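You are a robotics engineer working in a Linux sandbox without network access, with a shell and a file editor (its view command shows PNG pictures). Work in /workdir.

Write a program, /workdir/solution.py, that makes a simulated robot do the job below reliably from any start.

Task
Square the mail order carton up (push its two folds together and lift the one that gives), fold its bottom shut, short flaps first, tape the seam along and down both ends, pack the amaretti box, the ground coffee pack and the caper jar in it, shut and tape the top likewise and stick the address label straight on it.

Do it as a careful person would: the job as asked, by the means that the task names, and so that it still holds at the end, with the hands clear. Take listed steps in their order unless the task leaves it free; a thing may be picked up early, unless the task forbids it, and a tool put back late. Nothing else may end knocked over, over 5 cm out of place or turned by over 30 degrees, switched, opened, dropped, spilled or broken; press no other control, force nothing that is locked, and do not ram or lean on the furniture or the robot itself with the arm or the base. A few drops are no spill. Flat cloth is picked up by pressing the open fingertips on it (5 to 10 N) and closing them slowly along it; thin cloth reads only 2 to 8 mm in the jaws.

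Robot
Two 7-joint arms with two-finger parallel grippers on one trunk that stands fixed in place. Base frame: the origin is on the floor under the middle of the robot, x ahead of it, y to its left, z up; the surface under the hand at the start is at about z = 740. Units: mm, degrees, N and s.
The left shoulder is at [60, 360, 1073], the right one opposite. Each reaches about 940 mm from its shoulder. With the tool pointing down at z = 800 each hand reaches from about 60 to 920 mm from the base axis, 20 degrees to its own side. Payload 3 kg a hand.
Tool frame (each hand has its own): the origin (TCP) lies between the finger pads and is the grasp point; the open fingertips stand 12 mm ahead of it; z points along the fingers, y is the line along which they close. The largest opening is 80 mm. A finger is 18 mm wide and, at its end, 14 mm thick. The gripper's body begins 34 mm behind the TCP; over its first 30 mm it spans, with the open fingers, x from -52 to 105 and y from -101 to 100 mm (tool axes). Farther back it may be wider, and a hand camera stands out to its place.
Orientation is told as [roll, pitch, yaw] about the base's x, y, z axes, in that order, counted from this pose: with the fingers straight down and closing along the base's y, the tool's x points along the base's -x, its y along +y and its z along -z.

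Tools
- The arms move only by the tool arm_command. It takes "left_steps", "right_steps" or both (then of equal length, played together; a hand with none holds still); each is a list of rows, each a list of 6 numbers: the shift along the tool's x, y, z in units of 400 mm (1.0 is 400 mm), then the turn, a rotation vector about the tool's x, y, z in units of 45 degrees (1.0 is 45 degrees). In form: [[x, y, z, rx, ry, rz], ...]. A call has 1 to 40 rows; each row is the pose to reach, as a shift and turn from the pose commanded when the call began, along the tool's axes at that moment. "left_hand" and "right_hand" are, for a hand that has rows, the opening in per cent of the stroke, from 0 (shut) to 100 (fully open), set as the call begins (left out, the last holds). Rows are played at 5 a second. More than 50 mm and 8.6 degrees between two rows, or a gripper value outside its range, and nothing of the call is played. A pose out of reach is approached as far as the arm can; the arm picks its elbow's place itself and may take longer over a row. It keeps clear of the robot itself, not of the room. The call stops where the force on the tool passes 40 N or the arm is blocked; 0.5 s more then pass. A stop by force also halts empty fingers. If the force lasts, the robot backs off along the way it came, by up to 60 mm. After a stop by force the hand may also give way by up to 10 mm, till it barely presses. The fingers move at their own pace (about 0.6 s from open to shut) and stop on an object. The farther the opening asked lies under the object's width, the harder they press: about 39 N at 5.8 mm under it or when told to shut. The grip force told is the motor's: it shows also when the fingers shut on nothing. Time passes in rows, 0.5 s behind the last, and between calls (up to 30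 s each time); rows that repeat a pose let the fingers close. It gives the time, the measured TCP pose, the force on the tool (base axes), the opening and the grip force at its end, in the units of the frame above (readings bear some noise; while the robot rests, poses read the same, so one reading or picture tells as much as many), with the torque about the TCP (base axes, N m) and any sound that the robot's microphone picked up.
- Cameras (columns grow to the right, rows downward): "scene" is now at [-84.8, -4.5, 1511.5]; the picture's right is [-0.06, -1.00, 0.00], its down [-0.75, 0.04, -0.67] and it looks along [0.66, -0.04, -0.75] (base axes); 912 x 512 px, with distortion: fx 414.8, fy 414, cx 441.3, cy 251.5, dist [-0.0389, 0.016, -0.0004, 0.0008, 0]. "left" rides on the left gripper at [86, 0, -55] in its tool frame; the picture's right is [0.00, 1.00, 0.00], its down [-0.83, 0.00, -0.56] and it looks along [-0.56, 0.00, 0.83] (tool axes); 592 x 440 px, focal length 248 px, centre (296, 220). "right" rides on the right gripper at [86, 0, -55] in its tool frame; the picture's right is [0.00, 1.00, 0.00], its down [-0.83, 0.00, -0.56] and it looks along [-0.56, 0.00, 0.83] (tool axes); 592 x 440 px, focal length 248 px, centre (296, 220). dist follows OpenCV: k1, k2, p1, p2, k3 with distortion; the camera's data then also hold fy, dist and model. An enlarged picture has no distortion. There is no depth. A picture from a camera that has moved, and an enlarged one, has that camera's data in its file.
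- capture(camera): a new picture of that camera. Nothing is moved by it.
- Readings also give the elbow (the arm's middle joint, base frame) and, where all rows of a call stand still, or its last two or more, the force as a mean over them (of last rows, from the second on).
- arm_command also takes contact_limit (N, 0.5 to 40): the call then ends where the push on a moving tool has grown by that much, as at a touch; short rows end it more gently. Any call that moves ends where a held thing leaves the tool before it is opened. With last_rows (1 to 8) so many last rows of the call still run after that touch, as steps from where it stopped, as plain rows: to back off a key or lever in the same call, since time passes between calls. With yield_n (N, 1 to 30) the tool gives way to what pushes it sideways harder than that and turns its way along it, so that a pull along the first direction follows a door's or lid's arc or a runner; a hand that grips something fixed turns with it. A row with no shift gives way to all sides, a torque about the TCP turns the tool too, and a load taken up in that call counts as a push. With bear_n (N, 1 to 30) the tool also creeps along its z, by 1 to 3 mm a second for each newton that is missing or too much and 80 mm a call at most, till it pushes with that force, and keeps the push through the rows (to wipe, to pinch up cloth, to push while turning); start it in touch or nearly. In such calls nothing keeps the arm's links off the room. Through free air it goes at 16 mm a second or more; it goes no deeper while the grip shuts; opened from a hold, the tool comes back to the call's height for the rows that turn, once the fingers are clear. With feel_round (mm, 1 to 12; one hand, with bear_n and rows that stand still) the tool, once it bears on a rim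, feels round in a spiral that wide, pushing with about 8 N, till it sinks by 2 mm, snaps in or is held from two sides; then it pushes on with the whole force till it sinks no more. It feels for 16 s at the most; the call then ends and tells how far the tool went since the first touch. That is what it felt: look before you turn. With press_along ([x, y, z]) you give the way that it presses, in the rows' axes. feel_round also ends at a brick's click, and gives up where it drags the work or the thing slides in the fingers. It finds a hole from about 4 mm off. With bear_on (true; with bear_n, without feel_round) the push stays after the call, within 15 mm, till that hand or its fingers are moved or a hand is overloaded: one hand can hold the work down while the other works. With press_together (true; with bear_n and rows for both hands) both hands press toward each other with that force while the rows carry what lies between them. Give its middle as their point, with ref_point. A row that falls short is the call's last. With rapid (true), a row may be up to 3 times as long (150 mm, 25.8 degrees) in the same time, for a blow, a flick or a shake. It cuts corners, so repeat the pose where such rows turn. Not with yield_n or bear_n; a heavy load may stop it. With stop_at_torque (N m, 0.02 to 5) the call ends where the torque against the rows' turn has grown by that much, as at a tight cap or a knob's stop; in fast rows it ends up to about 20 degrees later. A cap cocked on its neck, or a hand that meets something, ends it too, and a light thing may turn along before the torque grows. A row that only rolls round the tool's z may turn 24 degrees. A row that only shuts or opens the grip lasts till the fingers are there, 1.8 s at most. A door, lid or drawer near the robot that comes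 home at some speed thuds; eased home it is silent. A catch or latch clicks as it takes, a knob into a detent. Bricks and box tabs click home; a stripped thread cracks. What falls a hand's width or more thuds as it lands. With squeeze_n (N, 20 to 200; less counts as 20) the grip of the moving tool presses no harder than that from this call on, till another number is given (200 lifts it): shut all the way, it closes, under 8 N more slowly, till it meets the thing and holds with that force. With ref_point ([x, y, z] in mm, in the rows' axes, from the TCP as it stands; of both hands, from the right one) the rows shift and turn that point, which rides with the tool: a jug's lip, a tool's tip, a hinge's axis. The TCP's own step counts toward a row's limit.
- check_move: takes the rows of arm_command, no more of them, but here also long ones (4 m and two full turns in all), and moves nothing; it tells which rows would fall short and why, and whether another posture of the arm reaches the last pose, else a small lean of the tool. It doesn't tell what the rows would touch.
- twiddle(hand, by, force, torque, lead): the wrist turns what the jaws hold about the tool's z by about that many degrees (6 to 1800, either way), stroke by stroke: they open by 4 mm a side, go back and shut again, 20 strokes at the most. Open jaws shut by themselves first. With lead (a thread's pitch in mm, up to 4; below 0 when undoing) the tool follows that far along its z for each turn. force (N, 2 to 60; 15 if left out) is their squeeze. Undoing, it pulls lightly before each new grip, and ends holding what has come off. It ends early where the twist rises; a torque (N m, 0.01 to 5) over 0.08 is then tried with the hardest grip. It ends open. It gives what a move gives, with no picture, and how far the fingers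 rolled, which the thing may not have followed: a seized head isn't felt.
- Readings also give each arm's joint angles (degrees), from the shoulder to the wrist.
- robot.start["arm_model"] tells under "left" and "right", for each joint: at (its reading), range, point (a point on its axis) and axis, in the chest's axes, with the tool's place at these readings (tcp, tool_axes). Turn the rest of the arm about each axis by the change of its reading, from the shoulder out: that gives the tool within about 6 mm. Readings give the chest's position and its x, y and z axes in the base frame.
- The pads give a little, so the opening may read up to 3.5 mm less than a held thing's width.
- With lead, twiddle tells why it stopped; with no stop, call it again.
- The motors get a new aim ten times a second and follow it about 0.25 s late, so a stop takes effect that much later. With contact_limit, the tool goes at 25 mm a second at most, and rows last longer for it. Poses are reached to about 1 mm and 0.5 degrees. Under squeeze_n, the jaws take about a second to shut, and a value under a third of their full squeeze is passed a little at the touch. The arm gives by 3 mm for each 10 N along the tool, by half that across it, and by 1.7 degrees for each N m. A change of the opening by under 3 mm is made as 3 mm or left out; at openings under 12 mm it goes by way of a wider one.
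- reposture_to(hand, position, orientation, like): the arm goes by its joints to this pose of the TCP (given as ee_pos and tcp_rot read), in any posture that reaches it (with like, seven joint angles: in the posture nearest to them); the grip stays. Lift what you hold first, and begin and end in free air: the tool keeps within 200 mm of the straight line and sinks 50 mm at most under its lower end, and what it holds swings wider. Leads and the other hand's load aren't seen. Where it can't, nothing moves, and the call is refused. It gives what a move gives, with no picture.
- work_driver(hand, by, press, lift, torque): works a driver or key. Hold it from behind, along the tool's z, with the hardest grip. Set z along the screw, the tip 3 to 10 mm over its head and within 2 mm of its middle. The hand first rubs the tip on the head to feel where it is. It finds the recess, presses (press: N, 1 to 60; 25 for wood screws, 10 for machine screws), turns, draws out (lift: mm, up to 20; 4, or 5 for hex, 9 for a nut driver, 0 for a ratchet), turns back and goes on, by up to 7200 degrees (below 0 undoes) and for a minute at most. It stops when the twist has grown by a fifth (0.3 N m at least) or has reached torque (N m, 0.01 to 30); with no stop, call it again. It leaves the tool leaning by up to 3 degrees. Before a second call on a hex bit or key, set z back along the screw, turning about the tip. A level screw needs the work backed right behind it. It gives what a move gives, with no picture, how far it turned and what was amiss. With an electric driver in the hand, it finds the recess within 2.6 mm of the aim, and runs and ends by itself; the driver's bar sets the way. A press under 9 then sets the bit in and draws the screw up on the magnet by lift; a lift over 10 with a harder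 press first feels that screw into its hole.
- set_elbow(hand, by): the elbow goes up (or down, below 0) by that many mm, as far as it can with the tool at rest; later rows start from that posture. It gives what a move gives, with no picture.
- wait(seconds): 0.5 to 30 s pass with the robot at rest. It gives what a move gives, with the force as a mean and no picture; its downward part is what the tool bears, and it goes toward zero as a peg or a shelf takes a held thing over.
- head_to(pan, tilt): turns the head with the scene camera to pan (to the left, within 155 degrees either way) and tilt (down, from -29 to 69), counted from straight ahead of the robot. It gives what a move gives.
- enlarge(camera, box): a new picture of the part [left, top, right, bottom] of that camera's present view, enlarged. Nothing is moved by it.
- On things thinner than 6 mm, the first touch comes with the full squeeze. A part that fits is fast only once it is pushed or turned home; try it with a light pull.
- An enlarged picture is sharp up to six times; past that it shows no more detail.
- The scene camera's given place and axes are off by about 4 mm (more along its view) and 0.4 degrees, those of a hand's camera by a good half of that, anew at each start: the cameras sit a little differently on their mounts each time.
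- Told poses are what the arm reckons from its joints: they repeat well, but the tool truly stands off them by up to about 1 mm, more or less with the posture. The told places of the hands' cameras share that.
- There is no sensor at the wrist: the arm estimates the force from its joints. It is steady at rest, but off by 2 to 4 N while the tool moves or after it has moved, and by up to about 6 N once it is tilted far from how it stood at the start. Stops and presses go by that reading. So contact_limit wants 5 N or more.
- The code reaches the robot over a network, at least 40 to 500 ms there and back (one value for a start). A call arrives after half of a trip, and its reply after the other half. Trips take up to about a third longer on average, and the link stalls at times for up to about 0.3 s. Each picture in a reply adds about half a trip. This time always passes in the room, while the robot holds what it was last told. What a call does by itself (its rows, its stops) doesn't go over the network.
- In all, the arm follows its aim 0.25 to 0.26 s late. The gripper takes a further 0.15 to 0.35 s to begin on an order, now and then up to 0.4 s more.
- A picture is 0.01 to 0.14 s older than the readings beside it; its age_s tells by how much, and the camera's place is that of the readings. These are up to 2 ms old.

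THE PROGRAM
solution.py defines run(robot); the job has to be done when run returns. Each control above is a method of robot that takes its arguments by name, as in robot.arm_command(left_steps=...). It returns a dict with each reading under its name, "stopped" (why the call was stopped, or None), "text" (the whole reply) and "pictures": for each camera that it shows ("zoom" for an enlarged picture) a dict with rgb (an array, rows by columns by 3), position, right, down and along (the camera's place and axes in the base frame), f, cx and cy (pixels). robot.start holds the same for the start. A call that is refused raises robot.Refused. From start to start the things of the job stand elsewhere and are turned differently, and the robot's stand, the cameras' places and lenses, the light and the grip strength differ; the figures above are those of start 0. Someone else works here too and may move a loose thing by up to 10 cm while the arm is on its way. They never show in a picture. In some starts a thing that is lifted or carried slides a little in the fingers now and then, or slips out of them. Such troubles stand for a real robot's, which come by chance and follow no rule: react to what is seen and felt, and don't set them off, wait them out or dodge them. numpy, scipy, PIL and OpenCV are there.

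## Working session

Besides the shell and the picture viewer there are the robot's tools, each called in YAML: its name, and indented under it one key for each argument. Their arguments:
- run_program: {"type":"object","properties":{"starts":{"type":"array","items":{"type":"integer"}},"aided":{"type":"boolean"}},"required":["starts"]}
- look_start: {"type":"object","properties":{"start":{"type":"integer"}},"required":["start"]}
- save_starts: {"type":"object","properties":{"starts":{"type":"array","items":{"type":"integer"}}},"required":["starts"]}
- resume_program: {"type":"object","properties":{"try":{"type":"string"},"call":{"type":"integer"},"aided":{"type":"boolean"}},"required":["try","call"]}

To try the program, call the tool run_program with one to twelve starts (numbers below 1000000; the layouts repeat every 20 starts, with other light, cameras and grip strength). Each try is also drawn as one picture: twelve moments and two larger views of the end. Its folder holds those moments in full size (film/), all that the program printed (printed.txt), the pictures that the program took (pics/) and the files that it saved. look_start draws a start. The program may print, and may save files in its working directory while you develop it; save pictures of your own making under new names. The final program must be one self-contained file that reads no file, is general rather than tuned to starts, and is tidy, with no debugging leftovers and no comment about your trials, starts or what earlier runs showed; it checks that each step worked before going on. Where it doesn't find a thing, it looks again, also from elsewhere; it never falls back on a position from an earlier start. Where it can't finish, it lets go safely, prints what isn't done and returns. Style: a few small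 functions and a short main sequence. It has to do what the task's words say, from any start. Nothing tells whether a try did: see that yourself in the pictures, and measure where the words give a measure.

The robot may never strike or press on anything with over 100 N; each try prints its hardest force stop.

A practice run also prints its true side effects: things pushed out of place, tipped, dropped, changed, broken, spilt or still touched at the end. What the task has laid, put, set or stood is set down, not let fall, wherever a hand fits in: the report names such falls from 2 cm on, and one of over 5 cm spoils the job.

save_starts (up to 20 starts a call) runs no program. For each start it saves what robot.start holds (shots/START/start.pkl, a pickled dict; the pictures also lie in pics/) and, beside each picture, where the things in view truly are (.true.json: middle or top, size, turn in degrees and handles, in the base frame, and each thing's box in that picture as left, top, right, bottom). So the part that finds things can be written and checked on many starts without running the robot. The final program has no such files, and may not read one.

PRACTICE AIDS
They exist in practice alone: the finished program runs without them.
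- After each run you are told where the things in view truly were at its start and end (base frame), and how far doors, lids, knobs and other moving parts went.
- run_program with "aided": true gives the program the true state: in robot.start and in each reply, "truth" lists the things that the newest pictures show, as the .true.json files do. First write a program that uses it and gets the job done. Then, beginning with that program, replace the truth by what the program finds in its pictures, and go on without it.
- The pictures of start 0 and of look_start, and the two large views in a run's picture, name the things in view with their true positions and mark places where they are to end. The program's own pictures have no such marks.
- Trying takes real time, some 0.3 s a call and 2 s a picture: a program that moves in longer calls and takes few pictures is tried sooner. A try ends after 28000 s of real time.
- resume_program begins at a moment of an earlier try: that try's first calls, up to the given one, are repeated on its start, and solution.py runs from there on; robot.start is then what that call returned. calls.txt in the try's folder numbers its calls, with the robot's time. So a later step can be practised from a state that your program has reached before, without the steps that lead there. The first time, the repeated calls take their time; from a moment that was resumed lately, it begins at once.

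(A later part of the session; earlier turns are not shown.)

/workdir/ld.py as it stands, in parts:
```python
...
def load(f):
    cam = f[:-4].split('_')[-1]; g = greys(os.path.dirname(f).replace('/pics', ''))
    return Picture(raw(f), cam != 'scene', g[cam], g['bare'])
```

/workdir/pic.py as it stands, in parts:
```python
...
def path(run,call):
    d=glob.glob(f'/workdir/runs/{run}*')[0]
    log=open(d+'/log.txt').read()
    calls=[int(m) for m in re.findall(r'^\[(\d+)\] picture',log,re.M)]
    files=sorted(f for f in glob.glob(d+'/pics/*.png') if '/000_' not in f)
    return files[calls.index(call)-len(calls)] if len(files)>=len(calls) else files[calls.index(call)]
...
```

run_program:
  starts: [138,139,140,141,142,143,144,145,146,147,148,149]

```text
start 138: the program ran to its end; ended at 1250 s after 578 calls; force stops 0; side effects: amaretti box was let fall 3 cm into its place; ground coffee pack was let fall 3 cm into its place; picture: runs/111_start138/film.png
truly, at the start (base frame, mm): mail order carton middle [613.0, -210.0, 742.0], turned -92.0 degrees; amaretti box middle [526.0, 67.0, 765.0], turned 131.0 degrees; mail order carton inside top [563.0, -208.0, 818.0], turned -92.0 degrees; ground coffee pack middle [649.0, -14.0, 762.0], turned -108.0 degrees; caper jar middle [718.0, 186.0, 770.0], turned -45.0 degrees; address label middle [789.0, -13.0, 815.0], turned -65.0 degrees; mail order carton back wall middle [608.0, -360.0, 751.0], turned to 178.0 degrees (shut 90.0, open 0.0); mail order carton back bottom flap middle [514.0, -357.0, 751.0], turned to 0.0 degrees (shut 90.0, open 0.0); mail order carton right bottom flap middle [517.0, -392.0, 744.0], turned to -0.0 degrees (shut 90.0, open 0.0); mail order carton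 back top flap middle [702.0, -363.0, 751.0], turned to 0.0 degrees (shut 90.0, open 0.0); mail order carton front bottom flap middle [519.0, -207.0, 742.0], turned to 0.0 degrees (shut 90.0, open 0.0); mail order carton left wall middle [614.0, -175.0, 748.0], turned to 2.0 degrees (shut 90.0, open 0.0); mail order carton left bottom flap middle [524.0, -172.0, 748.0], turned to 0.0 degrees (shut 90.0, open 0.0); mail order carton front top flap middle [707.0, -213.0, 742.0], turned to 0.0 degrees (shut 90.0, open 0.0); mail order carton left top flap middle [704.0, -178.0, 748.0], turned to 0.0 degrees (shut 90.0, open 0.0)
truly, at the end (base frame, mm): mail order carton middle [594.0, -241.0, 797.0], turned 22.0 degrees; amaretti box middle [568.0, -320.0, 772.0], turned 21.0 degrees; ground coffee pack middle [672.0, -276.0, 770.0], turned 21.0 degrees; caper jar middle [646.0, -350.0, 773.0], turned -63.0 degrees; address label middle [610.0, -278.0, 855.0], turned -69.0 degrees; mail order carton left top flap middle [556.0, -338.0, 849.0], turned to 89.9 degrees (shut 90.0, open 0.0); mail order carton left wall middle [521.0, -353.0, 797.0], turned to 87.6 degrees (shut 90.0, open 0.0); mail order carton back top flap middle [642.0, -346.0, 853.0], turned to 90.1 degrees (shut 90.0, open 0.0); mail order carton back wall middle [656.0, -382.0, 797.0], turned to 92.4 degrees (shut 90.0, open 0.0); mail order carton front top flap middle [608.0, -277.0, 853.0], turned to 90.2 degrees (shut 90.0, open 0.0); mail order carton left bottom flap middle [556.0, -338.0, 745.0], turned to 89.7 degrees (shut 90.0, open 0.0); mail order carton right top flap middle [694.0, -286.0, 849.0], turned to 89.9 degrees (shut 90.0, open 0.0)
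truly, parts that move: mail order carton back wall turns from 90 (shut) to 0 (open) degrees: 178 at the start, 45 to 178 on the way, 92.4 at the end; mail order carton back bottom flap turns from 90 (shut) to 0 (open) degrees: 0 at the start, -10.4 to 90.2 on the way, 90 at the end; mail order carton right bottom flap turns from 90 (shut) to 0 (open) degrees: -0 at the start, -0.2 to 168.5 on the way, 89.7 at the end; mail order carton back top flap turns from 90 (shut) to 0 (open) degrees: 0 at the start, -105.1 to 90.3 on the way, 90.1 at the end; mail order carton front bottom flap turns from 90 (shut) to 0 (open) degrees: 0 at the start, -2.1 to 90.3 on the way, 90 at the end; mail order carton left wall turns from 90 (shut) to 0 (open) degrees: 2 at the start, 2 to 135 on the way, 87.6 at the end; mail order carton left bottom flap turns from 90 (shut) to 0 (open) degrees: 0 at the start, 0 to 170 on the way, 89.7 at the end; mail order carton front top flap turns from 90 (shut) to 0 (open) degrees: 0 at the start, -104.5 to 90.3 on the way, 90.2 at the end
tape_seam: the roller does not meet the carton

start 139: the program ran to its end; ended at 1181 s after 479 calls; force stops 0; side effects: amaretti box was let fall 3 cm into its place; ground coffee pack was let fall 3 cm into its place; picture: runs/111_start139/film.png
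truly, at the start (base frame, mm): mail order carton middle [571.0, -211.0, 742.0], turned -103.0 degrees; amaretti box middle [503.0, 119.0, 765.0], turned -88.0 degrees; mail order carton inside top [523.0, -200.0, 818.0], turned -103.0 degrees; ground coffee pack middle [558.0, -7.0, 762.0], turned -70.0 degrees; caper jar middle [537.0, 237.0, 770.0], turned 99.0 degrees; address label middle [733.0, -4.0, 815.0], turned -110.0 degrees; mail order carton back wall middle [538.0, -357.0, 751.0], turned to 178.0 degrees (shut 90.0, open 0.0); mail order carton back bottom flap middle [447.0, -336.0, 751.0], turned to 0.0 degrees (shut 90.0, open 0.0); mail order carton back top flap middle [630.0, -378.0, 751.0], turned to 0.0 degrees (shut 90.0, open 0.0); mail order carton left wall middle [579.0, -176.0, 748.0], turned to 2.0 degrees (shut 90.0, open 0.0); mail order carton right bottom flap middle [443.0, -371.0, 744.0], turned to -0.0 degrees (shut 90.0, open 0.0); mail order carton front bottom flap middle [480.0, -190.0, 742.0], turned to 0.0 degrees (shut 90.0, open 0.0); mail order carton front top flap middle [663.0, -231.0, 742.0], turned to 0.0 degrees (shut 90.0, open 0.0); mail order carton left bottom flap middle [491.0, -157.0, 748.0], turned to 0.0 degrees (shut 90.0, open 0.0); mail order carton left top flap middle [667.0, -196.0, 748.0], turned to 0.0 degrees (shut 90.0, open 0.0); label feeder middle [758.0, -13.0, 777.0], turned -110.0 degrees
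truly, at the end (base frame, mm): mail order carton middle [531.0, -149.0, 797.0], turned 23.0 degrees; amaretti box middle [509.0, -228.0, 772.0], turned -158.0 degrees; ground coffee pack middle [609.0, -185.0, 770.0], turned 22.0 degrees; caper jar middle [589.0, -262.0, 773.0], turned 81.0 degrees; address label middle [544.0, -187.0, 855.0], turned -67.0 degrees; mail order carton left top flap middle [495.0, -246.0, 849.0], turned to 89.9 degrees (shut 90.0, open 0.0); mail order carton back top flap middle [581.0, -254.0, 853.0], turned to 90.1 degrees (shut 90.0, open 0.0); mail order carton left wall middle [460.0, -262.0, 797.0], turned to 87.5 degrees (shut 90.0, open 0.0); mail order carton back wall middle [596.0, -289.0, 797.0], turned to 92.5 degrees (shut 90.0, open 0.0); red tape gun middle [720.0, -608.0, 769.0], turned 26.0 degrees
truly, parts that move: mail order carton back wall turns from 90 (shut) to 0 (open) degrees: 178 at the start, 82.4 to 178 on the way, 92.5 at the end; mail order carton back bottom flap turns from 90 (shut) to 0 (open) degrees: 0 at the start, -15.8 to 90.2 on the way, 90 at the end; mail order carton back top flap turns from 90 (shut) to 0 (open) degrees: 0 at the start, -104.5 to 90.3 on the way, 90.1 at the end; mail order carton left wall turns from 90 (shut) to 0 (open) degrees: 2 at the start, 2 to 97.6 on the way, 87.5 at the end; mail order carton right bottom flap turns from 90 (shut) to 0 (open) degrees: -0 at the start, -0 to 172 on the way, 89.7 at the end; mail order carton front bottom flap turns from 90 (shut) to 0 (open) degrees: 0 at the start, -2.1 to 90.3 on the way, 90 at the end; mail order carton front top flap turns from 90 (shut) to 0 (open) degrees: 0 at the start, -104.3 to 90.3 on the way, 90.2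 at the end; mail order carton left bottom flap turns from 90 (shut) to 0 (open) degrees: 0 at the start, 0 to 164.8 on the way, 89.7 at the end

start 140: the program ran to its end; ended at 1377 s after 592 calls; force stops 0; side effects: amaretti box was let fall 2 cm into its place; ground coffee pack was let fall 2 cm into its place; picture: runs/111_start140/film.png
truly, at the start (base frame, mm): amaretti box middle [455.0, 7.0, 765.0], turned 80.0 degrees; mail order carton inside top [608.0, -127.0, 818.0], turned -147.0 degrees; ground coffee pack middle [563.0, 95.0, 762.0], turned -106.0 degrees; caper jar middle [456.0, 168.0, 770.0], turned 99.0 degrees; address label middle [725.0, 44.0, 815.0], turned -100.0 degrees; mail order carton back wall middle [510.0, -251.0, 751.0], turned to 178.0 degrees (shut 90.0, open 0.0); mail order carton right wall middle [480.0, -271.0, 744.0], turned to 2.0 degrees (shut 90.0, open 0.0); mail order carton right bottom flap middle [431.0, -195.0, 744.0], turned to -0.0 degrees (shut 90.0, open 0.0); mail order carton back bottom flap middle [458.0, -173.0, 751.0], turned to 0.0 degrees (shut 90.0, open 0.0); mail order carton back top flap middle [561.0, -329.0, 751.0], turned to 0.0 degrees (shut 90.0, open 0.0); mail order carton front bottom flap middle [583.0, -90.0, 742.0], turned to 0.0 degrees (shut 90.0, open 0.0); mail order carton front top flap middle [687.0, -247.0, 742.0], turned to 0.0 degrees (shut 90.0, open 0.0); mail order carton left wall middle [664.0, -149.0, 748.0], turned to 2.0 degrees (shut 90.0, open 0.0); mail order carton left bottom flap middle [615.0, -74.0, 748.0], turned to 0.0 degrees (shut 90.0, open 0.0); mail order carton left top flap middle [714.0, -224.0, 748.0], turned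 to 0.0 degrees (shut 90.0, open 0.0); label feeder middle [751.0, 40.0, 777.0], turned -100.0 degrees
truly, at the end (base frame, mm): mail order carton middle [528.0, -111.0, 797.0], turned 18.0 degrees; amaretti box middle [498.0, -187.0, 772.0], turned 18.0 degrees; mail order carton inside top [552.0, -184.0, 748.0], turned 18.0 degrees; ground coffee pack middle [604.0, -150.0, 770.0], turned 19.0 degrees; caper jar middle [574.0, -228.0, 773.0], turned 74.0 degrees; address label middle [541.0, -150.0, 855.0], turned -72.0 degrees; red tape gun middle [631.0, -569.0, 769.0], turned 22.0 degrees; mail order carton left top flap middle [485.0, -205.0, 849.0], turned to 89.7 degrees (shut 90.0, open 0.0); mail order carton back top flap middle [570.0, -219.0, 853.0], turned to 89.9 degrees (shut 90.0, open 0.0); mail order carton back wall middle [582.0, -255.0, 797.0], turned to 92.5 degrees (shut 90.0, open 0.0)
truly, parts that move: mail order carton back wall turns from 90 (shut) to 0 (open) degrees: 178 at the start, 45 to 178 on the way, 92.5 at the end; mail order carton right wall turns from 90 (shut) to 0 (open) degrees: 2 at the start, 2 to 135 on the way, 87.5 at the end; mail order carton right bottom flap turns from 90 (shut) to 0 (open) degrees: -0 at the start, -0.3 to 172 on the way, 89.7 at the end; mail order carton back bottom flap turns from 90 (shut) to 0 (open) degrees: 0 at the start, -20.7 to 90.3 on the way, 90 at the end; mail order carton back top flap turns from 90 (shut) to 0 (open) degrees: 0 at the start, -104.1 to 90.2 on the way, 89.9 at the end; mail order carton front bottom flap turns from 90 (shut) to 0 (open) degrees: 0 at the start, -2.2 to 90.4 on the way, 90 at the end; mail order carton front top flap turns from 90 (shut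) to 0 (open) degrees: 0 at the start, -103.8 to 90.2 on the way, 90 at the end; mail order carton left wall turns from 90 (shut) to 0 (open) degrees: 2 at the start, 2 to 135 on the way, 87.5 at the end
tape_seam: the arm was stopped: stopped in row 20 (right hand): the held thing left the tool; the commanded pose is now the measured one
pack_good: the arm was stopped: stopped in row 1 (left hand): the held thing left the tool; the commanded pose is now the measured one

start 141: the program ran to its end; ended at 1290 s after 530 calls; force stops 0; side effects: ground coffee pack was let fall 2 cm into its place; picture: runs/111_start141/film.png
truly, at the start (base frame, mm): mail order carton middle [521.0, -364.0, 742.0], turned -67.0 degrees; amaretti box middle [505.0, 84.0, 765.0], turned -91.0 degrees; mail order carton inside top [476.0, -384.0, 818.0], turned -67.0 degrees; ground coffee pack middle [533.0, -124.0, 762.0], turned -57.0 degrees; caper jar middle [715.0, -118.0, 770.0], turned 78.0 degrees; address label middle [597.0, 54.0, 815.0], turned -104.0 degrees; mail order carton front bottom flap middle [435.0, -401.0, 742.0], turned to 0.0 degrees (shut 90.0, open 0.0); mail order carton left bottom flap middle [425.0, -367.0, 748.0], turned to 0.0 degrees (shut 90.0, open 0.0); mail order carton back bottom flap middle [494.0, -539.0, 751.0], turned to 0.0 degrees (shut 90.0, open 0.0); label feeder middle [622.0, 48.0, 777.0], turned -104.0 degrees; mail order carton left wall middle [508.0, -332.0, 748.0], turned to 2.0 degrees (shut 90.0, open 0.0); mail order carton back wall middle [580.0, -502.0, 751.0], turned to 178.0 degrees (shut 90.0, open 0.0); mail order carton left top flap middle [590.0, -297.0, 748.0], turned to 0.0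 degrees (shut 90.0, open 0.0); mail order carton front top flap middle [608.0, -328.0, 742.0], turned to 0.0 degrees (shut 90.0, open 0.0); mail order carton back top flap middle [666.0, -466.0, 751.0], turned to 0.0 degrees (shut 90.0, open 0.0); red tape gun middle [565.0, -732.0, 769.0], turned 34.0 degrees
truly, at the end (base frame, mm): mail order carton middle [516.0, -130.0, 797.0], turned 22.0 degrees; amaretti box middle [488.0, -210.0, 772.0], turned -157.0 degrees; mail order carton inside top [544.0, -201.0, 748.0], turned 22.0 degrees; ground coffee pack middle [599.0, -164.0, 770.0], turned 22.0 degrees; caper jar middle [568.0, -244.0, 773.0], turned 11.0 degrees; address label middle [529.0, -167.0, 855.0], turned -68.0 degrees; red tape gun middle [565.0, -730.0, 769.0], turned 35.0 degrees; water globe middle [540.0, 660.0, 788.0], turned -90.0 degrees; mail order carton left top flap middle [478.0, -226.0, 849.0], turned to 89.7 degrees (shut 90.0, open 0.0); mail order carton back top flap middle [564.0, -234.0, 853.0], turned to 89.9 degrees (shut 90.0, open 0.0); mail order carton back wall middle [579.0, -270.0, 797.0], turned to 92.4 degrees (shut 90.0, open 0.0); mail order carton left wall middle [444.0, -242.0, 797.0], turned to 87.6 degrees (shut 90.0, open 0.0)
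truly, parts that move: mail order carton front bottom flap turns from 90 (shut) to 0 (open) degrees: 0 at the start, -2.1 to 90 on the way, 90 at the end; mail order carton left bottom flap turns from 90 (shut) to 0 (open) degrees: 0 at the start, -0.3 to 165.2 on the way, 89.7 at the end; mail order carton back bottom flap turns from 90 (shut) to 0 (open) degrees: 0 at the start, -17.4 to 90 on the way, 90 at the end; mail order carton left wall turns from 90 (shut) to 0 (open) degrees: 2 at the start, 2 to 135 on the way, 87.6 at the end; mail order carton back wall turns from 90 (shut) to 0 (open) degrees: 178 at the start, 45 to 178 on the way, 92.4 at the end; mail order carton left top flap turns from 90 (shut) to 0 (open) degrees: 0 at the start, -1.7 to 116.6 on the way, 89.7 at the end; mail order carton front top flap turns from 90 (shut) to 0 (open) degrees: 0 at the start, -104.8 to 90.3 on the way, 90 at the end; mail order carton back top flap turns from 90 (shut) to 0 (open) degrees: 0 at the start, -105.4 to 90.3 on the way, 89.9 at the end
park_good: the fingers missed the ground coffee pack

start 142: the program ran to its end; ended at 1262 s after 531 calls; force stops 0; side effects: amaretti box was let fall 3 cm into its place; ground coffee pack was let fall 2 cm into its place; picture: runs/111_start142/film.png
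truly, at the start (base frame, mm): mail order carton middle [697.0, -173.0, 742.0], turned -109.0 degrees; amaretti box middle [608.0, 103.0, 765.0], turned 94.0 degrees; mail order carton inside top [650.0, -157.0, 818.0], turned -109.0 degrees; ground coffee pack middle [705.0, 99.0, 762.0], turned -86.0 degrees; caper jar middle [637.0, 291.0, 770.0], turned 78.0 degrees; address label middle [803.0, 166.0, 815.0], turned -92.0 degrees; mail order carton back bottom flap middle [560.0, -286.0, 751.0], turned to 0.0 degrees (shut 90.0, open 0.0); mail order carton back wall middle [649.0, -315.0, 751.0], turned to 178.0 degrees (shut 90.0, open 0.0); mail order carton right bottom flap middle [553.0, -320.0, 744.0], turned to -0.0 degrees (shut 90.0, open 0.0); mail order carton back top flap middle [738.0, -345.0, 751.0], turned to 0.0 degrees (shut 90.0, open 0.0); mail order carton front bottom flap middle [608.0, -143.0, 742.0], turned to 0.0 degrees (shut 90.0, open 0.0); mail order carton left bottom flap middle [623.0, -111.0, 748.0], turned to 0.0 degrees (shut 90.0, open 0.0); mail order carton left wall middle [708.0, -140.0, 748.0], turned to 2.0 degrees (shut 90.0, open 0.0); mail order carton front top flap middle [786.0, -203.0, 742.0], turned to 0.0 degrees (shut 90.0, open 0.0); mail order carton left top flap middle [793.0, -168.0, 748.0], turned to 0.0 degrees (shut 90.0, open 0.0); label feeder middle [829.0, 165.0, 777.0], turned -92.0 degrees
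truly, at the end (base frame, mm): mail order carton middle [596.0, -124.0, 797.0], turned 15.0 degrees; amaretti box middle [557.0, -198.0, 772.0], turned 15.0 degrees; mail order carton inside top [615.0, -198.0, 748.0], turned 15.0 degrees; ground coffee pack middle [673.0, -168.0, 770.0], turned 14.0 degrees; caper jar middle [635.0, -244.0, 773.0], turned 43.0 degrees; address label middle [607.0, -163.0, 855.0], turned -76.0 degrees; mail order carton left top flap middle [547.0, -215.0, 849.0], turned to 89.9 degrees (shut 90.0, open 0.0); mail order carton back top flap middle [631.0, -234.0, 853.0], turned to 90.2 degrees (shut 90.0, open 0.0)
truly, parts that move: mail order carton back bottom flap turns from 90 (shut) to 0 (open) degrees: 0 at the start, -26.3 to 90.3 on the way, 90 at the end; mail order carton back wall turns from 90 (shut) to 0 (open) degrees: 178 at the start, 45 to 178 on the way, 92.5 at the end; mail order carton right bottom flap turns from 90 (shut) to 0 (open) degrees: -0 at the start, -0.2 to 171 on the way, 89.7 at the end; mail order carton back top flap turns from 90 (shut) to 0 (open) degrees: 0 at the start, -105 to 90.3 on the way, 90.2 at the end; mail order carton front bottom flap turns from 90 (shut) to 0 (open) degrees: 0 at the start, -2.2 to 90.3 on the way, 90 at the end; mail order carton left bottom flap turns from 90 (shut) to 0 (open) degrees: 0 at the start, -0.1 to 172 on the way, 89.7 at the end; mail order carton left wall turns from 90 (shut) to 0 (open) degrees: 2 at the start, 2 to 135 on the way, 87.5 at the end; mail order carton front top flap turns from 90 (shut) to 0 (open) degrees: 0 at the start, -105.2 to 90.3 on the way, 90.2 at the end
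pack_good: the fingers missed the ground coffee pack

start 143: the program ran to its end; ended at 1146 s after 497 calls; force stops 0; side effects: ground coffee pack was let fall 3 cm into its place; picture: runs/111_start143/film.png
truly, at the start (base frame, mm): mail order carton middle [531.0, -133.0, 742.0], turned -67.0 degrees; amaretti box middle [442.0, 70.0, 765.0], turned -83.0 degrees; mail order carton inside top [485.0, -152.0, 818.0], turned -67.0 degrees; ground coffee pack middle [538.0, 68.0, 762.0], turned -64.0 degrees; caper jar middle [614.0, 214.0, 770.0], turned -123.0 degrees; address label middle [682.0, 86.0, 815.0], turned -79.0 degrees; label feeder middle [708.0, 90.0, 777.0], turned -79.0 degrees; mail order carton back wall middle [589.0, -271.0, 751.0], turned to 178.0 degrees (shut 90.0, open 0.0); mail order carton back top flap middle [675.0, -235.0, 751.0], turned to 0.0 degrees (shut 90.0, open 0.0); mail order carton back bottom flap middle [502.0, -307.0, 751.0], turned to 0.0 degrees (shut 90.0, open 0.0); mail order carton front top flap middle [618.0, -97.0, 742.0], turned to 0.0 degrees (shut 90.0, open 0.0); mail order carton left wall middle [518.0, -100.0, 748.0], turned to 2.0 degrees (shut 90.0, open 0.0); mail order carton front bottom flap middle [445.0, -169.0, 742.0], turned to 0.0 degrees (shut 90.0, open 0.0); mail order carton left top flap middle [601.0, -66.0, 748.0], turned to 0.0 degrees (shut 90.0, open 0.0); mail order carton left bottom flap middle [435.0, -135.0, 748.0], turned to 0.0 degrees (shut 90.0, open 0.0); carton leaflet middle [954.0, -248.0, 873.0], turned -88.0 degrees
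truly, at the end (base frame, mm): mail order carton middle [519.0, -109.0, 797.0], turned 24.0 degrees; amaretti box middle [498.0, -187.0, 772.0], turned -156.0 degrees; mail order carton inside top [551.0, -179.0, 748.0], turned 24.0 degrees; ground coffee pack middle [599.0, -142.0, 770.0], turned 24.0 degrees; caper jar middle [578.0, -220.0, 773.0], turned -142.0 degrees; address label middle [538.0, -145.0, 855.0], turned -66.0 degrees; mail order carton left top flap middle [485.0, -206.0, 849.0], turned to 89.7 degrees (shut 90.0, open 0.0); mail order carton back top flap middle [572.0, -212.0, 853.0], turned to 89.9 degrees (shut 90.0, open 0.0)
truly, parts that move: mail order carton back wall turns from 90 (shut) to 0 (open) degrees: 178 at the start, 82 to 178 on the way, 92.5 at the end; mail order carton back top flap turns from 90 (shut) to 0 (open) degrees: 0 at the start, -104.3 to 90 on the way, 89.9 at the end; mail order carton back bottom flap turns from 90 (shut) to 0 (open) degrees: 0 at the start, -17.8 to 90.4 on the way, 90 at the end; mail order carton front top flap turns from 90 (shut) to 0 (open) degrees: 0 at the start, -104.1 to 90 on the way, 90 at the end; mail order carton left wall turns from 90 (shut) to 0 (open) degrees: 2 at the start, 2 to 98 on the way, 87.5 at the end; mail order carton front bottom flap turns from 90 (shut) to 0 (open) degrees: 0 at the start, -2.2 to 90.5 on the way, 90 at the end; mail order carton left top flap turns from 90 (shut) to 0 (open) degrees: 0 at the start, -1.6 to 112.7 on the way, 89.7 at the end; mail order carton left bottom flap turns from 90 (shut) to 0 (open) degrees: 0 at the start, 0 to 166.1 on the way, 89.7 at the end
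park_good: the fingers missed the amaretti box

start 144: the program ran to its end; ended at 1071 s after 491 calls; force stops 0; side effects: amaretti box was let fall 3 cm into its place; ground coffee pack was let fall 3 cm into its place; picture: runs/111_start144/film.png
truly, at the start (base frame, mm): mail order carton middle [586.0, -198.0, 742.0], turned -71.0 degrees; amaretti box middle [522.0, 114.0, 765.0], turned -90.0 degrees; mail order carton inside top [540.0, -214.0, 818.0], turned -71.0 degrees; ground coffee pack middle [555.0, -14.0, 762.0], turned 18.0 degrees; caper jar middle [600.0, 180.0, 770.0], turned 131.0 degrees; address label middle [675.0, 29.0, 815.0], turned -112.0 degrees; mail order carton back bottom flap middle [548.0, -370.0, 751.0], turned to 0.0 degrees (shut 90.0, open 0.0); mail order carton back wall middle [636.0, -339.0, 751.0], turned to 178.0 degrees (shut 90.0, open 0.0); mail order carton front bottom flap middle [498.0, -229.0, 742.0], turned to 0.0 degrees (shut 90.0, open 0.0); red tape gun middle [611.0, -570.0, 769.0], turned 29.0 degrees; mail order carton back top flap middle [725.0, -308.0, 751.0], turned to 0.0 degrees (shut 90.0, open 0.0); mail order carton left bottom flap middle [490.0, -195.0, 748.0], turned to 0.0 degrees (shut 90.0, open 0.0); mail order carton left wall middle [575.0, -165.0, 748.0], turned to 2.0 degrees (shut 90.0, open 0.0); label feeder middle [699.0, 19.0, 777.0], turned -112.0 degrees; mail order carton front top flap middle [675.0, -166.0, 742.0], turned to 0.0 degrees (shut 90.0, open 0.0); mail order carton left top flap middle [660.0, -135.0, 748.0], turned to 0.0 degrees (shut 90.0, open 0.0)
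truly, at the end (base frame, mm): mail order carton middle [512.0, -108.0, 797.0], turned 22.0 degrees; amaretti box middle [485.0, -187.0, 772.0], turned -158.0 degrees; mail order carton inside top [541.0, -179.0, 748.0], turned 22.0 degrees; ground coffee pack middle [596.0, -141.0, 770.0], turned 23.0 degrees; caper jar middle [567.0, -221.0, 773.0], turned 110.0 degrees; address label middle [526.0, -145.0, 856.0], turned -68.0 degrees; red tape gun middle [612.0, -569.0, 769.0], turned 28.0 degrees; mail order carton left top flap middle [475.0, -204.0, 849.0], turned to 89.7 degrees (shut 90.0, open 0.0); mail order carton back top flap middle [561.0, -212.0, 853.0], turned to 89.9 degrees (shut 90.0, open 0.0)
truly, parts that move: mail order carton back bottom flap turns from 90 (shut) to 0 (open) degrees: 0 at the start, -12.1 to 90.1 on the way, 90 at the end; mail order carton back wall turns from 90 (shut) to 0 (open) degrees: 178 at the start, 82.2 to 178 on the way, 92.4 at the end; mail order carton front bottom flap turns from 90 (shut) to 0 (open) degrees: 0 at the start, -2.1 to 90 on the way, 90 at the end; mail order carton back top flap turns from 90 (shut) to 0 (open) degrees: 0 at the start, -104.4 to 90.3 on the way, 89.9 at the end; mail order carton left bottom flap turns from 90 (shut) to 0 (open) degrees: 0 at the start, -0.1 to 170.2 on the way, 89.7 at the end; mail order carton left wall turns from 90 (shut) to 0 (open) degrees: 2 at the start, 2 to 97.8 on the way, 87.6 at the end; mail order carton front top flap turns from 90 (shut) to 0 (open) degrees: 0 at the start, -103.7 to 90.3 on the way, 90 at the end; mail order carton left top flap turns from 90 (shut) to 0 (open) degrees: 0 at the start, -1.5 to 116.1 on the way, 89.7 at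 the end

start 145: the program ran to its end; ended at 931 s after 442 calls; force stops 0; side effects: parcel capers was dropped, not set down; amaretti box was let fall 3 cm into its place; ground coffee pack was let fall 3 cm into its place; caper jar was let fall 10 cm into its place; picture: runs/111_start145/film.png
truly, at the start (base frame, mm): mail order carton middle [600.0, -96.0, 742.0], turned -120.0 degrees; amaretti box middle [514.0, 325.0, 765.0], turned 129.0 degrees; mail order carton inside top [557.0, -71.0, 818.0], turned -120.0 degrees; ground coffee pack middle [455.0, 86.0, 762.0], turned -166.0 degrees; caper jar middle [554.0, 96.0, 770.0], turned -23.0 degrees; address label middle [693.0, 202.0, 815.0], turned -103.0 degrees; mail order carton back wall middle [525.0, -226.0, 751.0], turned to 178.0 degrees (shut 90.0, open 0.0); mail order carton back bottom flap middle [444.0, -179.0, 751.0], turned to 0.0 degrees (shut 90.0, open 0.0); mail order carton back top flap middle [606.0, -273.0, 751.0], turned to 0.0 degrees (shut 90.0, open 0.0); mail order carton front bottom flap middle [519.0, -49.0, 742.0], turned to 0.0 degrees (shut 90.0, open 0.0); mail order carton left wall middle [618.0, -66.0, 748.0], turned to 2.0 degrees (shut 90.0, open 0.0); mail order carton left bottom flap middle [540.0, -21.0, 748.0], turned to 0.0 degrees (shut 90.0, open 0.0); mail order carton front top flap middle [682.0, -143.0, 742.0], turned to 0.0 degrees (shut 90.0, open 0.0); mail order carton left top flap middle [696.0, -111.0, 748.0], turned to 0.0 degrees (shut 90.0, open 0.0); label feeder middle [718.0, 196.0, 777.0], turned -103.0 degrees; red tape gun middle [624.0, -469.0, 769.0], turned 4.0 degrees
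truly, at the end (base frame, mm): mail order carton middle [528.0, -89.0, 797.0], turned 13.0 degrees; amaretti box middle [491.0, -162.0, 772.0], turned 13.0 degrees; ground coffee pack middle [601.0, -133.0, 770.0], turned -167.0 degrees; caper jar middle [727.0, 413.0, 766.0], turned -67.0 degrees; address label middle [693.0, 202.0, 815.0], turned -103.0 degrees; mail order carton back top flap middle [575.0, -267.0, 876.0], turned to -52.8 degrees (shut 90.0, open 0.0); red tape gun middle [624.0, -466.0, 769.0], turned 5.0 degrees; mail order carton left top flap middle [439.0, -188.0, 887.0], turned to 0.0 degrees (shut 90.0, open 0.0)
truly, parts that move: mail order carton back wall turns from 90 (shut) to 0 (open) degrees: 178 at the start, 45 to 178 on the way, 92.3 at the end; mail order carton back bottom flap turns from 90 (shut) to 0 (open) degrees: 0 at the start, -13.6 to 90.2 on the way, 90 at the end; mail order carton back top flap turns from 90 (shut) to 0 (open) degrees: 0 at the start, -104.5 to 2.3 on the way, -52.8 at the end; mail order carton front bottom flap turns from 90 (shut) to 0 (open) degrees: 0 at the start, -2.1 to 90.3 on the way, 90.1 at the end; mail order carton left wall turns from 90 (shut) to 0 (open) degrees: 2 at the start, 2 to 135 on the way, 87.7 at the end; mail order carton left bottom flap turns from 90 (shut) to 0 (open) degrees: 0 at the start, 0 to 170.3 on the way, 89.8 at the end; mail order carton front top flap turns from 90 (shut) to 0 (open) degrees: 0 at the start, -103.8 to 2.4 on the way, -52.5 at the end; mail order carton left top flap turns from 90 (shut) to 0 (open) degrees: 0 at the start, -1.8 to 0.3 on the way, 0 at the end
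tape_seam: the arm was stopped: stopped in row 5 (right hand): the held thing left the tool; the commanded pose is now the measured one
pack_good: the arm was stopped: stopped in row 5 (left hand): the held thing left the tool; the commanded pose is now the measured one
pack_good: the caper jar is not to be seen
pack_good: the caper jar is not to be seen
pack_good: the caper jar is not to be seen
pack_good: the caper jar is not to be seen
pack_good: the caper jar is not to be seen
Not done: pack goods, fold top, tape seam, stick label

start 146: the program ran to its end; ended at 1053 s after 488 calls; force stops 0; side effects: amaretti box was let fall 2 cm into its place; ground coffee pack was let fall 3 cm into its place; picture: runs/111_start146/film.png
truly, at the start (base frame, mm): mail order carton middle [618.0, -215.0, 742.0], turned -107.0 degrees; amaretti box middle [522.0, 37.0, 765.0], turned -124.0 degrees; mail order carton inside top [570.0, -200.0, 818.0], turned -107.0 degrees; ground coffee pack middle [553.0, 217.0, 762.0], turned -10.0 degrees; caper jar middle [698.0, 210.0, 770.0], turned -43.0 degrees; address label middle [755.0, 39.0, 815.0], turned -96.0 degrees; mail order carton front bottom flap middle [528.0, -188.0, 742.0], turned to 0.0 degrees (shut 90.0, open 0.0); mail order carton left bottom flap middle [542.0, -155.0, 748.0], turned to 0.0 degrees (shut 90.0, open 0.0); mail order carton back bottom flap middle [484.0, -331.0, 751.0], turned to 0.0 degrees (shut 90.0, open 0.0); mail order carton left wall middle [628.0, -181.0, 748.0], turned to 2.0 degrees (shut 90.0, open 0.0); mail order carton back wall middle [574.0, -358.0, 751.0], turned to 178.0 degrees (shut 90.0, open 0.0); mail order carton right bottom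 flap middle [478.0, -366.0, 744.0], turned to -0.0 degrees (shut 90.0, open 0.0); mail order carton left top flap middle [714.0, -207.0, 748.0], turned to 0.0 degrees (shut 90.0, open 0.0); mail order carton front top flap middle [707.0, -242.0, 742.0], turned to 0.0 degrees (shut 90.0, open 0.0); mail order carton back top flap middle [664.0, -386.0, 751.0], turned to 0.0 degrees (shut 90.0, open 0.0); label feeder middle [781.0, 36.0, 777.0], turned -96.0 degrees
truly, at the end (base frame, mm): mail order carton middle [534.0, -122.0, 797.0], turned 18.0 degrees; amaretti box middle [511.0, -197.0, 772.0], turned -161.0 degrees; mail order carton inside top [558.0, -195.0, 748.0], turned 18.0 degrees; ground coffee pack middle [610.0, -161.0, 770.0], turned 17.0 degrees; caper jar middle [579.0, -237.0, 773.0], turned -64.0 degrees; address label middle [546.0, -160.0, 855.0], turned -73.0 degrees; mail order carton left top flap middle [491.0, -215.0, 849.0], turned to 89.7 degrees (shut 90.0, open 0.0); mail order carton back top flap middle [576.0, -230.0, 853.0], turned to 89.9 degrees (shut 90.0, open 0.0); mail order carton back wall middle [588.0, -266.0, 797.0], turned to 92.5 degrees (shut 90.0, open 0.0); mail order carton left wall middle [455.0, -229.0, 797.0], turned to 87.5 degrees (shut 90.0, open 0.0)
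truly, parts that move: mail order carton front bottom flap turns from 90 (shut) to 0 (open) degrees: 0 at the start, -2.2 to 90.5 on the way, 90 at the end; mail order carton left bottom flap turns from 90 (shut) to 0 (open) degrees: 0 at the start, 0 to 169 on the way, 89.7 at the end; mail order carton back bottom flap turns from 90 (shut) to 0 (open) degrees: 0 at the start, -19.5 to 90.5 on the way, 90 at the end; mail order carton left wall turns from 90 (shut) to 0 (open) degrees: 2 at the start, 2 to 95.2 on the way, 87.5 at the end; mail order carton back wall turns from 90 (shut) to 0 (open) degrees: 178 at the start, 84.8 to 178 on the way, 92.5 at the end; mail order carton right bottom flap turns from 90 (shut) to 0 (open) degrees: -0 at the start, -0.1 to 172 on the way, 89.7 at the end; mail order carton left top flap turns from 90 (shut) to 0 (open) degrees: 0 at the start, -1.7 to 117.2 on the way, 89.7 at the end; mail order carton front top flap turns from 90 (shut) to 0 (open) degrees: 0 at the start, -103.2 to 90.3 on the way, 89.9 at the end

start 147: the program ran to its end; ended at 1150 s after 503 calls; force stops 0; side effects: ground coffee pack was let fall 4 cm into its place; picture: runs/111_start147/film.png
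truly, at the start (base frame, mm): mail order carton middle [644.0, -203.0, 742.0], turned -105.0 degrees; amaretti box middle [533.0, 12.0, 765.0], turned -36.0 degrees; mail order carton inside top [596.0, -191.0, 818.0], turned -105.0 degrees; ground coffee pack middle [675.0, 82.0, 762.0], turned -115.0 degrees; caper jar middle [771.0, 145.0, 770.0], turned -119.0 degrees; address label middle [791.0, -21.0, 815.0], turned -81.0 degrees; mail order carton back bottom flap middle [515.0, -324.0, 751.0], turned to 0.0 degrees (shut 90.0, open 0.0); mail order carton right bottom flap middle [510.0, -359.0, 744.0], turned to -0.0 degrees (shut 90.0, open 0.0); mail order carton back wall middle [606.0, -348.0, 751.0], turned to 178.0 degrees (shut 90.0, open 0.0); mail order carton front bottom flap middle [553.0, -179.0, 742.0], turned to 0.0 degrees (shut 90.0, open 0.0); mail order carton left bottom flap middle [566.0, -146.0, 748.0], turned to 0.0 degrees (shut 90.0, open 0.0); label feeder middle [816.0, -17.0, 777.0], turned -81.0 degrees; mail order carton left wall middle [653.0, -169.0, 748.0], turned to 2.0 degrees (shut 90.0, open 0.0); mail order carton back top flap middle [696.0, -372.0, 751.0], turned to 0.0 degrees (shut 90.0, open 0.0)
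truly, at the end (base frame, mm): mail order carton middle [577.0, -221.0, 797.0], turned 22.0 degrees; amaretti box middle [556.0, -302.0, 772.0], turned -156.0 degrees; ground coffee pack middle [658.0, -255.0, 770.0], turned 22.0 degrees; caper jar middle [632.0, -334.0, 773.0], turned -146.0 degrees; address label middle [600.0, -256.0, 855.0], turned -68.0 degrees; mail order carton left top flap middle [540.0, -317.0, 849.0], turned to 89.9 degrees (shut 90.0, open 0.0); mail order carton left wall middle [505.0, -333.0, 797.0], turned to 87.6 degrees (shut 90.0, open 0.0); mail order carton back top flap middle [626.0, -325.0, 853.0], turned to 90.1 degrees (shut 90.0, open 0.0); mail order carton back wall middle [641.0, -361.0, 797.0], turned to 92.4 degrees (shut 90.0, open 0.0); mail order carton front top flap middle [591.0, -256.0, 853.0], turned to 90.2 degrees (shut 90.0, open 0.0); mail order carton left bottom flap middle [540.0, -317.0, 745.0], turned to 89.7 degrees (shut 90.0, open 0.0); mail order carton right top flap middle [678.0, -264.0, 849.0], turned to 89.9 degrees (shut 90.0, open 0.0)
truly, parts that move: mail order carton back bottom flap turns from 90 (shut) to 0 (open) degrees: 0 at the start, -10.2 to 90.3 on the way, 90 at the end; mail order carton right bottom flap turns from 90 (shut) to 0 (open) degrees: -0 at the start, -0.8 to 167.9 on the way, 89.7 at the end; mail order carton back wall turns from 90 (shut) to 0 (open) degrees: 178 at the start, 45 to 178 on the way, 92.4 at the end; mail order carton front bottom flap turns from 90 (shut) to 0 (open) degrees: 0 at the start, -2.1 to 90.3 on the way, 90 at the end; mail order carton left bottom flap turns from 90 (shut) to 0 (open) degrees: 0 at the start, 0 to 171.4 on the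 way, 89.7 at the end; mail order carton left wall turns from 90 (shut) to 0 (open) degrees: 2 at the start, 2 to 135 on the way, 87.6 at the end; mail order carton back top flap turns from 90 (shut) to 0 (open) degrees: 0 at the start, -104.7 to 90.3 on the way, 90.1 at the end; mail order carton front top flap turns from 90 (shut) to 0 (open) degrees: 0 at the start, -104 to 90.3 on the way, 90.2 at the end

start 148: the program ran to its end; ended at 1046 s after 478 calls; force stops 0; side effects: ground coffee pack was let fall 3 cm into its place; picture: runs/111_start148/film.png
truly, at the start (base frame, mm): mail order carton middle [657.0, -198.0, 742.0], turned -85.0 degrees; amaretti box middle [659.0, 48.0, 765.0], turned -64.0 degrees; mail order carton inside top [607.0, -203.0, 818.0], turned -85.0 degrees; ground coffee pack middle [708.0, 192.0, 762.0], turned -97.0 degrees; caper jar middle [599.0, 250.0, 770.0], turned -39.0 degrees; address label middle [829.0, 116.0, 815.0], turned -104.0 degrees; mail order carton back bottom flap middle [577.0, -356.0, 751.0], turned to 0.0 degrees (shut 90.0, open 0.0); mail order carton front bottom flap middle [563.0, -207.0, 742.0], turned to 0.0 degrees (shut 90.0, open 0.0); mail order carton left bottom flap middle [564.0, -172.0, 748.0], turned to 0.0 degrees (shut 90.0, open 0.0); mail order carton back wall middle [671.0, -347.0, 751.0], turned to 178.0 degrees (shut 90.0, open 0.0); mail order carton left wall middle [653.0, -163.0, 748.0], turned to 2.0 degrees (shut 90.0, open 0.0); mail order carton back top flap middle [764.0, -339.0, 751.0], turned to 0.0 degrees (shut 90.0, open 0.0); mail order carton front top flap middle [750.0, -189.0, 742.0], turned to 0.0 degrees (shut 90.0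, open 0.0); mail order carton left top flap middle [743.0, -155.0, 748.0], turned to 0.0 degrees (shut 90.0, open 0.0); label feeder middle [855.0, 110.0, 777.0], turned -104.0 degrees
truly, at the end (base frame, mm): mail order carton middle [594.0, -126.0, 797.0], turned 14.0 degrees; amaretti box middle [556.0, -197.0, 772.0], turned -166.0 degrees; mail order carton inside top [613.0, -200.0, 748.0], turned 14.0 degrees; ground coffee pack middle [669.0, -170.0, 770.0], turned 15.0 degrees; caper jar middle [633.0, -245.0, 773.0], turned -64.0 degrees; address label middle [604.0, -165.0, 855.0], turned -76.0 degrees; mail order carton left top flap middle [544.0, -216.0, 849.0], turned to 89.7 degrees (shut 90.0, open 0.0); mail order carton back top flap middle [629.0, -236.0, 853.0], turned to 89.9 degrees (shut 90.0, open 0.0)
truly, parts that move: mail order carton back bottom flap turns from 90 (shut) to 0 (open) degrees: 0 at the start, -13.1 to 90.3 on the way, 90 at the end; mail order carton front bottom flap turns from 90 (shut) to 0 (open) degrees: 0 at the start, -2.2 to 90.4 on the way, 90 at the end; mail order carton left bottom flap turns from 90 (shut) to 0 (open) degrees: 0 at the start, 0 to 172 on the way, 89.7 at the end; mail order carton back wall turns from 90 (shut) to 0 (open) degrees: 178 at the start, 45 to 178 on the way, 92.5 at the end; mail order carton left wall turns from 90 (shut) to 0 (open) degrees: 2 at the start, 2 to 135 on the way, 87.5 at the end; mail order carton back top flap turns from 90 (shut) to 0 (open) degrees: 0 at the start, -104.8 to 90.1 on the way, 89.9 at the end; mail order carton front top flap turns from 90 (shut) to 0 (open) degrees: 0 at the start, -106.2 to 90.2 on the way, 90 at the end; mail order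 carton left top flap turns from 90 (shut) to 0 (open) degrees: 0 at the start, -1.7 to 108.4 on the way, 89.7 at the end

start 149: the program ran to its end; ended at 1025 s after 458 calls; force stops 0; side effects: amaretti box was let fall 2 cm into its place; ground coffee pack was let fall 3 cm into its place; picture: runs/111_start149/film.png
truly, at the start (base frame, mm): mail order carton middle [560.0, -135.0, 742.0], turned -90.0 degrees; amaretti box middle [468.0, 77.0, 765.0], turned 88.0 degrees; mail order carton inside top [510.0, -135.0, 818.0], turned -90.0 degrees; ground coffee pack middle [444.0, 243.0, 762.0], turned -133.0 degrees; caper jar middle [576.0, 191.0, 770.0], turned 104.0 degrees; address label middle [665.0, 150.0, 815.0], turned -90.0 degrees; label feeder middle [691.0, 150.0, 777.0], turned -90.0 degrees; mail order carton back bottom flap middle [466.0, -285.0, 751.0], turned to 0.0 degrees (shut 90.0, open 0.0); mail order carton back wall middle [560.0, -285.0, 751.0], turned to 178.0 degrees (shut 90.0, open 0.0); mail order carton front bottom flap middle [466.0, -135.0, 742.0], turned to 0.0 degrees (shut 90.0, open 0.0); mail order carton left bottom flap middle [470.0, -100.0, 748.0], turned to 0.0 degrees (shut 90.0, open 0.0); mail order carton left wall middle [560.0, -100.0, 748.0], turned to 2.0 degrees (shut 90.0, open 0.0); mail order carton back top flap middle [654.0, -285.0, 751.0], turned to 0.0 degrees (shut 90.0, open 0.0); mail order carton front top flap middle [654.0, -135.0, 742.0], turned to 0.0 degrees (shut 90.0, open 0.0); mail order carton left top flap middle [650.0, -100.0, 748.0], turned to 0.0 degrees (shut 90.0, open 0.0); red tape gun middle [634.0, -566.0, 769.0], turned 10.0 degrees
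truly, at the end (base frame, mm): mail order carton middle [518.0, -102.0, 797.0], turned 24.0 degrees; amaretti box middle [500.0, -181.0, 772.0], turned 24.0 degrees; mail order carton inside top [549.0, -172.0, 748.0], turned 24.0 degrees; ground coffee pack middle [595.0, -133.0, 770.0], turned 27.0 degrees; caper jar middle [575.0, -212.0, 773.0], turned 63.0 degrees; address label middle [534.0, -139.0, 855.0], turned -66.0 degrees; red tape gun middle [634.0, -563.0, 769.0], turned 10.0 degrees; mail order carton left top flap middle [484.0, -199.0, 849.0], turned to 89.7 degrees (shut 90.0, open 0.0); mail order carton back top flap middle [570.0, -205.0, 853.0], turned to 89.8 degrees (shut 90.0, open 0.0)
truly, parts that move: mail order carton back bottom flap turns from 90 (shut) to 0 (open) degrees: 0 at the start, -15.7 to 90.2 on the way, 90 at the end; mail order carton back wall turns from 90 (shut) to 0 (open) degrees: 178 at the start, 45 to 178 on the way, 92.4 at the end; mail order carton front bottom flap turns from 90 (shut) to 0 (open) degrees: 0 at the start, -2.1 to 90.3 on the way, 90 at the end; mail order carton left bottom flap turns from 90 (shut) to 0 (open) degrees: 0 at the start, 0 to 167.4 on the way, 89.7 at the end; mail order carton left wall turns from 90 (shut) to 0 (open) degrees: 2 at the start, 2 to 135 on the way, 87.6 at the end; mail order carton back top flap turns from 90 (shut) to 0 (open) degrees: 0 at the start, -105 to 90.3 on the way, 89.8 at the end; mail order carton front top flap turns from 90 (shut) to 0 (open) degrees: 0 at the start, -103.4 to 90.3 on the way, 90 at the end; mail order carton left top flap turns from 90 (shut) to 0 (open) degrees: 0 at the start, -1.8 to 118.9 on the way, 89.7 at the end
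```

```bash
cd /workdir; cmp main.py solution.py && echo same; ls runs/111_start138 runs/111_start138/film; ls runs/111_start138/pics | tail -12; cat mont.py
```

```text
same
runs/111_start138:
calls.txt
film
film.png
pics
printed.txt
solution.py

runs/111_start138/film:
00_0s.png
01_40s.png
02_80s.png
03_138s.png
04_209s.png
05_295s.png
06_416s.png
07_579s.png
08_763s.png
09_941s.png
10_1103s.png
11_1250s.png
590_right.json
590_right.png
592_right.json
592_right.png
594_right.json
594_right.png
601_right.json
601_right.png
604_right.json
604_right.png
627_right.json
627_right.png
import sys
from PIL import Image, ImageDraw
# mont.py out cols width files...
out,cols,w=sys.argv[1],int(sys.argv[2]),int(sys.argv[3]); fs=sys.argv[4:]
ims=[Image.open(f).convert('RGB') for f in fs]
ims=[i.resize((w,int(i.height*w/i.width)),Image.LANCZOS) for i in ims]
rows=[ims[i:i+cols] for i in range(0,len(ims),cols)]
H=sum(max(i.height for i in r) for r in rows)
W=Image.new('RGB',(cols*w,H)); y=0; k=0
for r in rows:
    for j,i in enumerate(r):
        W.paste(i,(j*w,y)); ImageDraw.Draw(W).text((j*w+3,y+2),fs[k].split('/')[-1],fill=(255,255,0)); k+=1
    y+=max(i.height for i in r)
W.save(out)
```

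View /workdir/runs/111_start145/film.png

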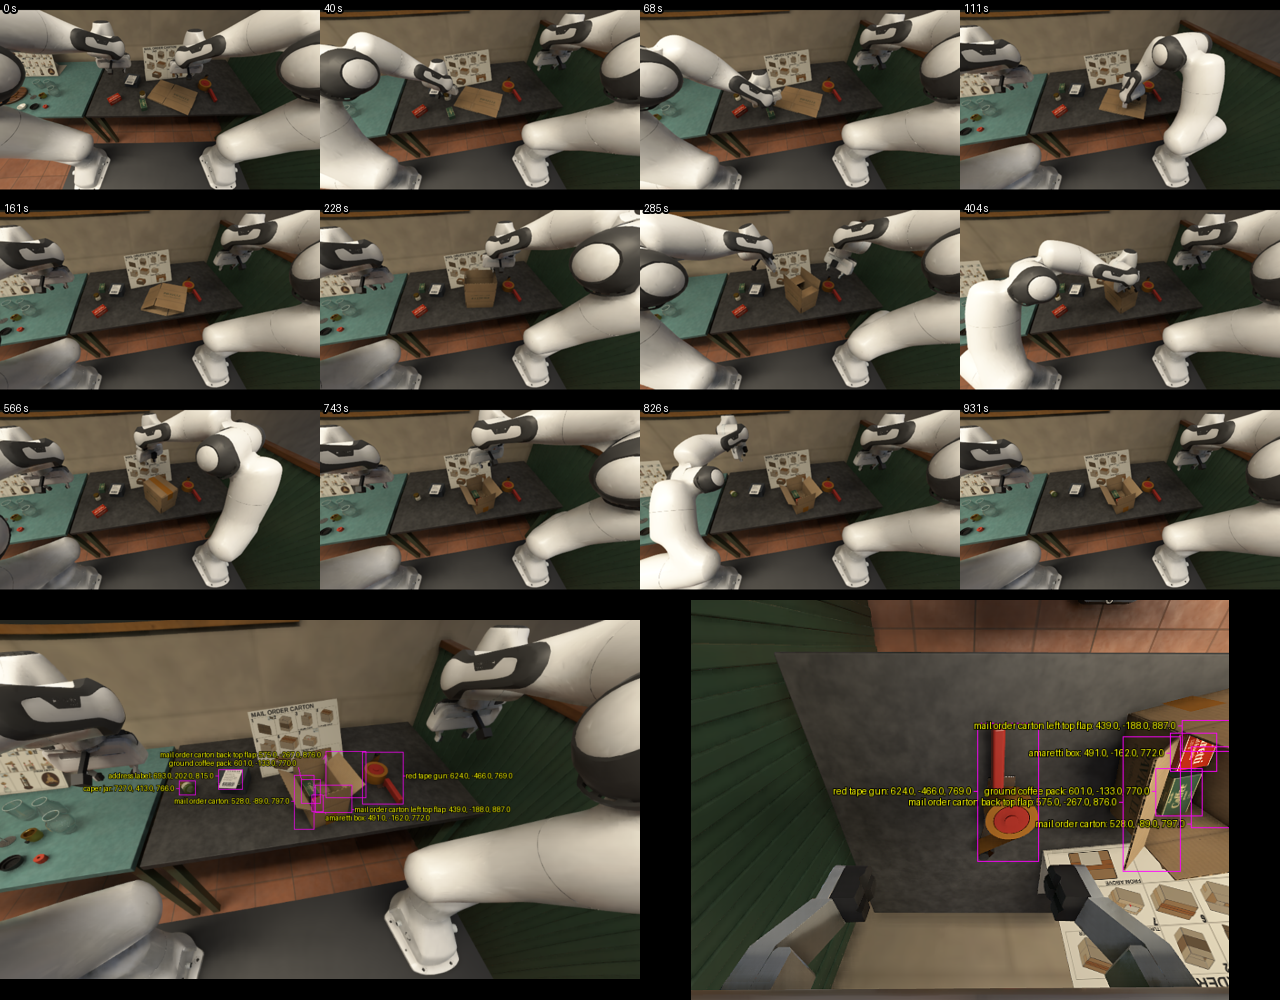

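```bash
cd /workdir; python3 - <<'E'
import glob,json,os,numpy as np
from PIL import Image, ImageDraw
def sheet(starts,out):
    rows=[]
    for s in starts:
        d=f'runs/111_start{s}'
        js=sorted(glob.glob(d+'/pics/*_right.json'))
        info=[(j,json.load(open(j))) for j in js]
        def z(i): 
            c=info[i][1]; return c['position'][2]
        # the two end views are taken 150 over the rim: camera z = rim+150+55
        b=[i for i in range(len(info)) if abs(z(i)-(740+187+205))<4][-2:]
        t=[i for i in range(len(info)) if abs(z(i)-(740+112+205))<4][-2:]
        rows.append([info[i][0].replace('.json','.png') for i in b+t+[len(info)-1]])
    w,h=296,220
    W=Image.new('RGB',(5*w,h*len(rows)))
    for r,(s,row) in enumerate(zip(starts,rows)):
        for c,f in enumerate(row):
            W.paste(Image.open(f).convert('RGB').crop((110,20,482,297)).resize((w,h),Image.LANCZOS),(c*w,r*h))
            ImageDraw.Draw(W).text((c*w+3,r*h+2),f'{s} '+os.path.basename(f),fill=(255,255,0))
    W.save(out)
sheet([138,139,140,141,142,143],'v/m1.png'); sheet([144,146,147,148,149],'v/m2.png')
E
```

```text
(no output)
```

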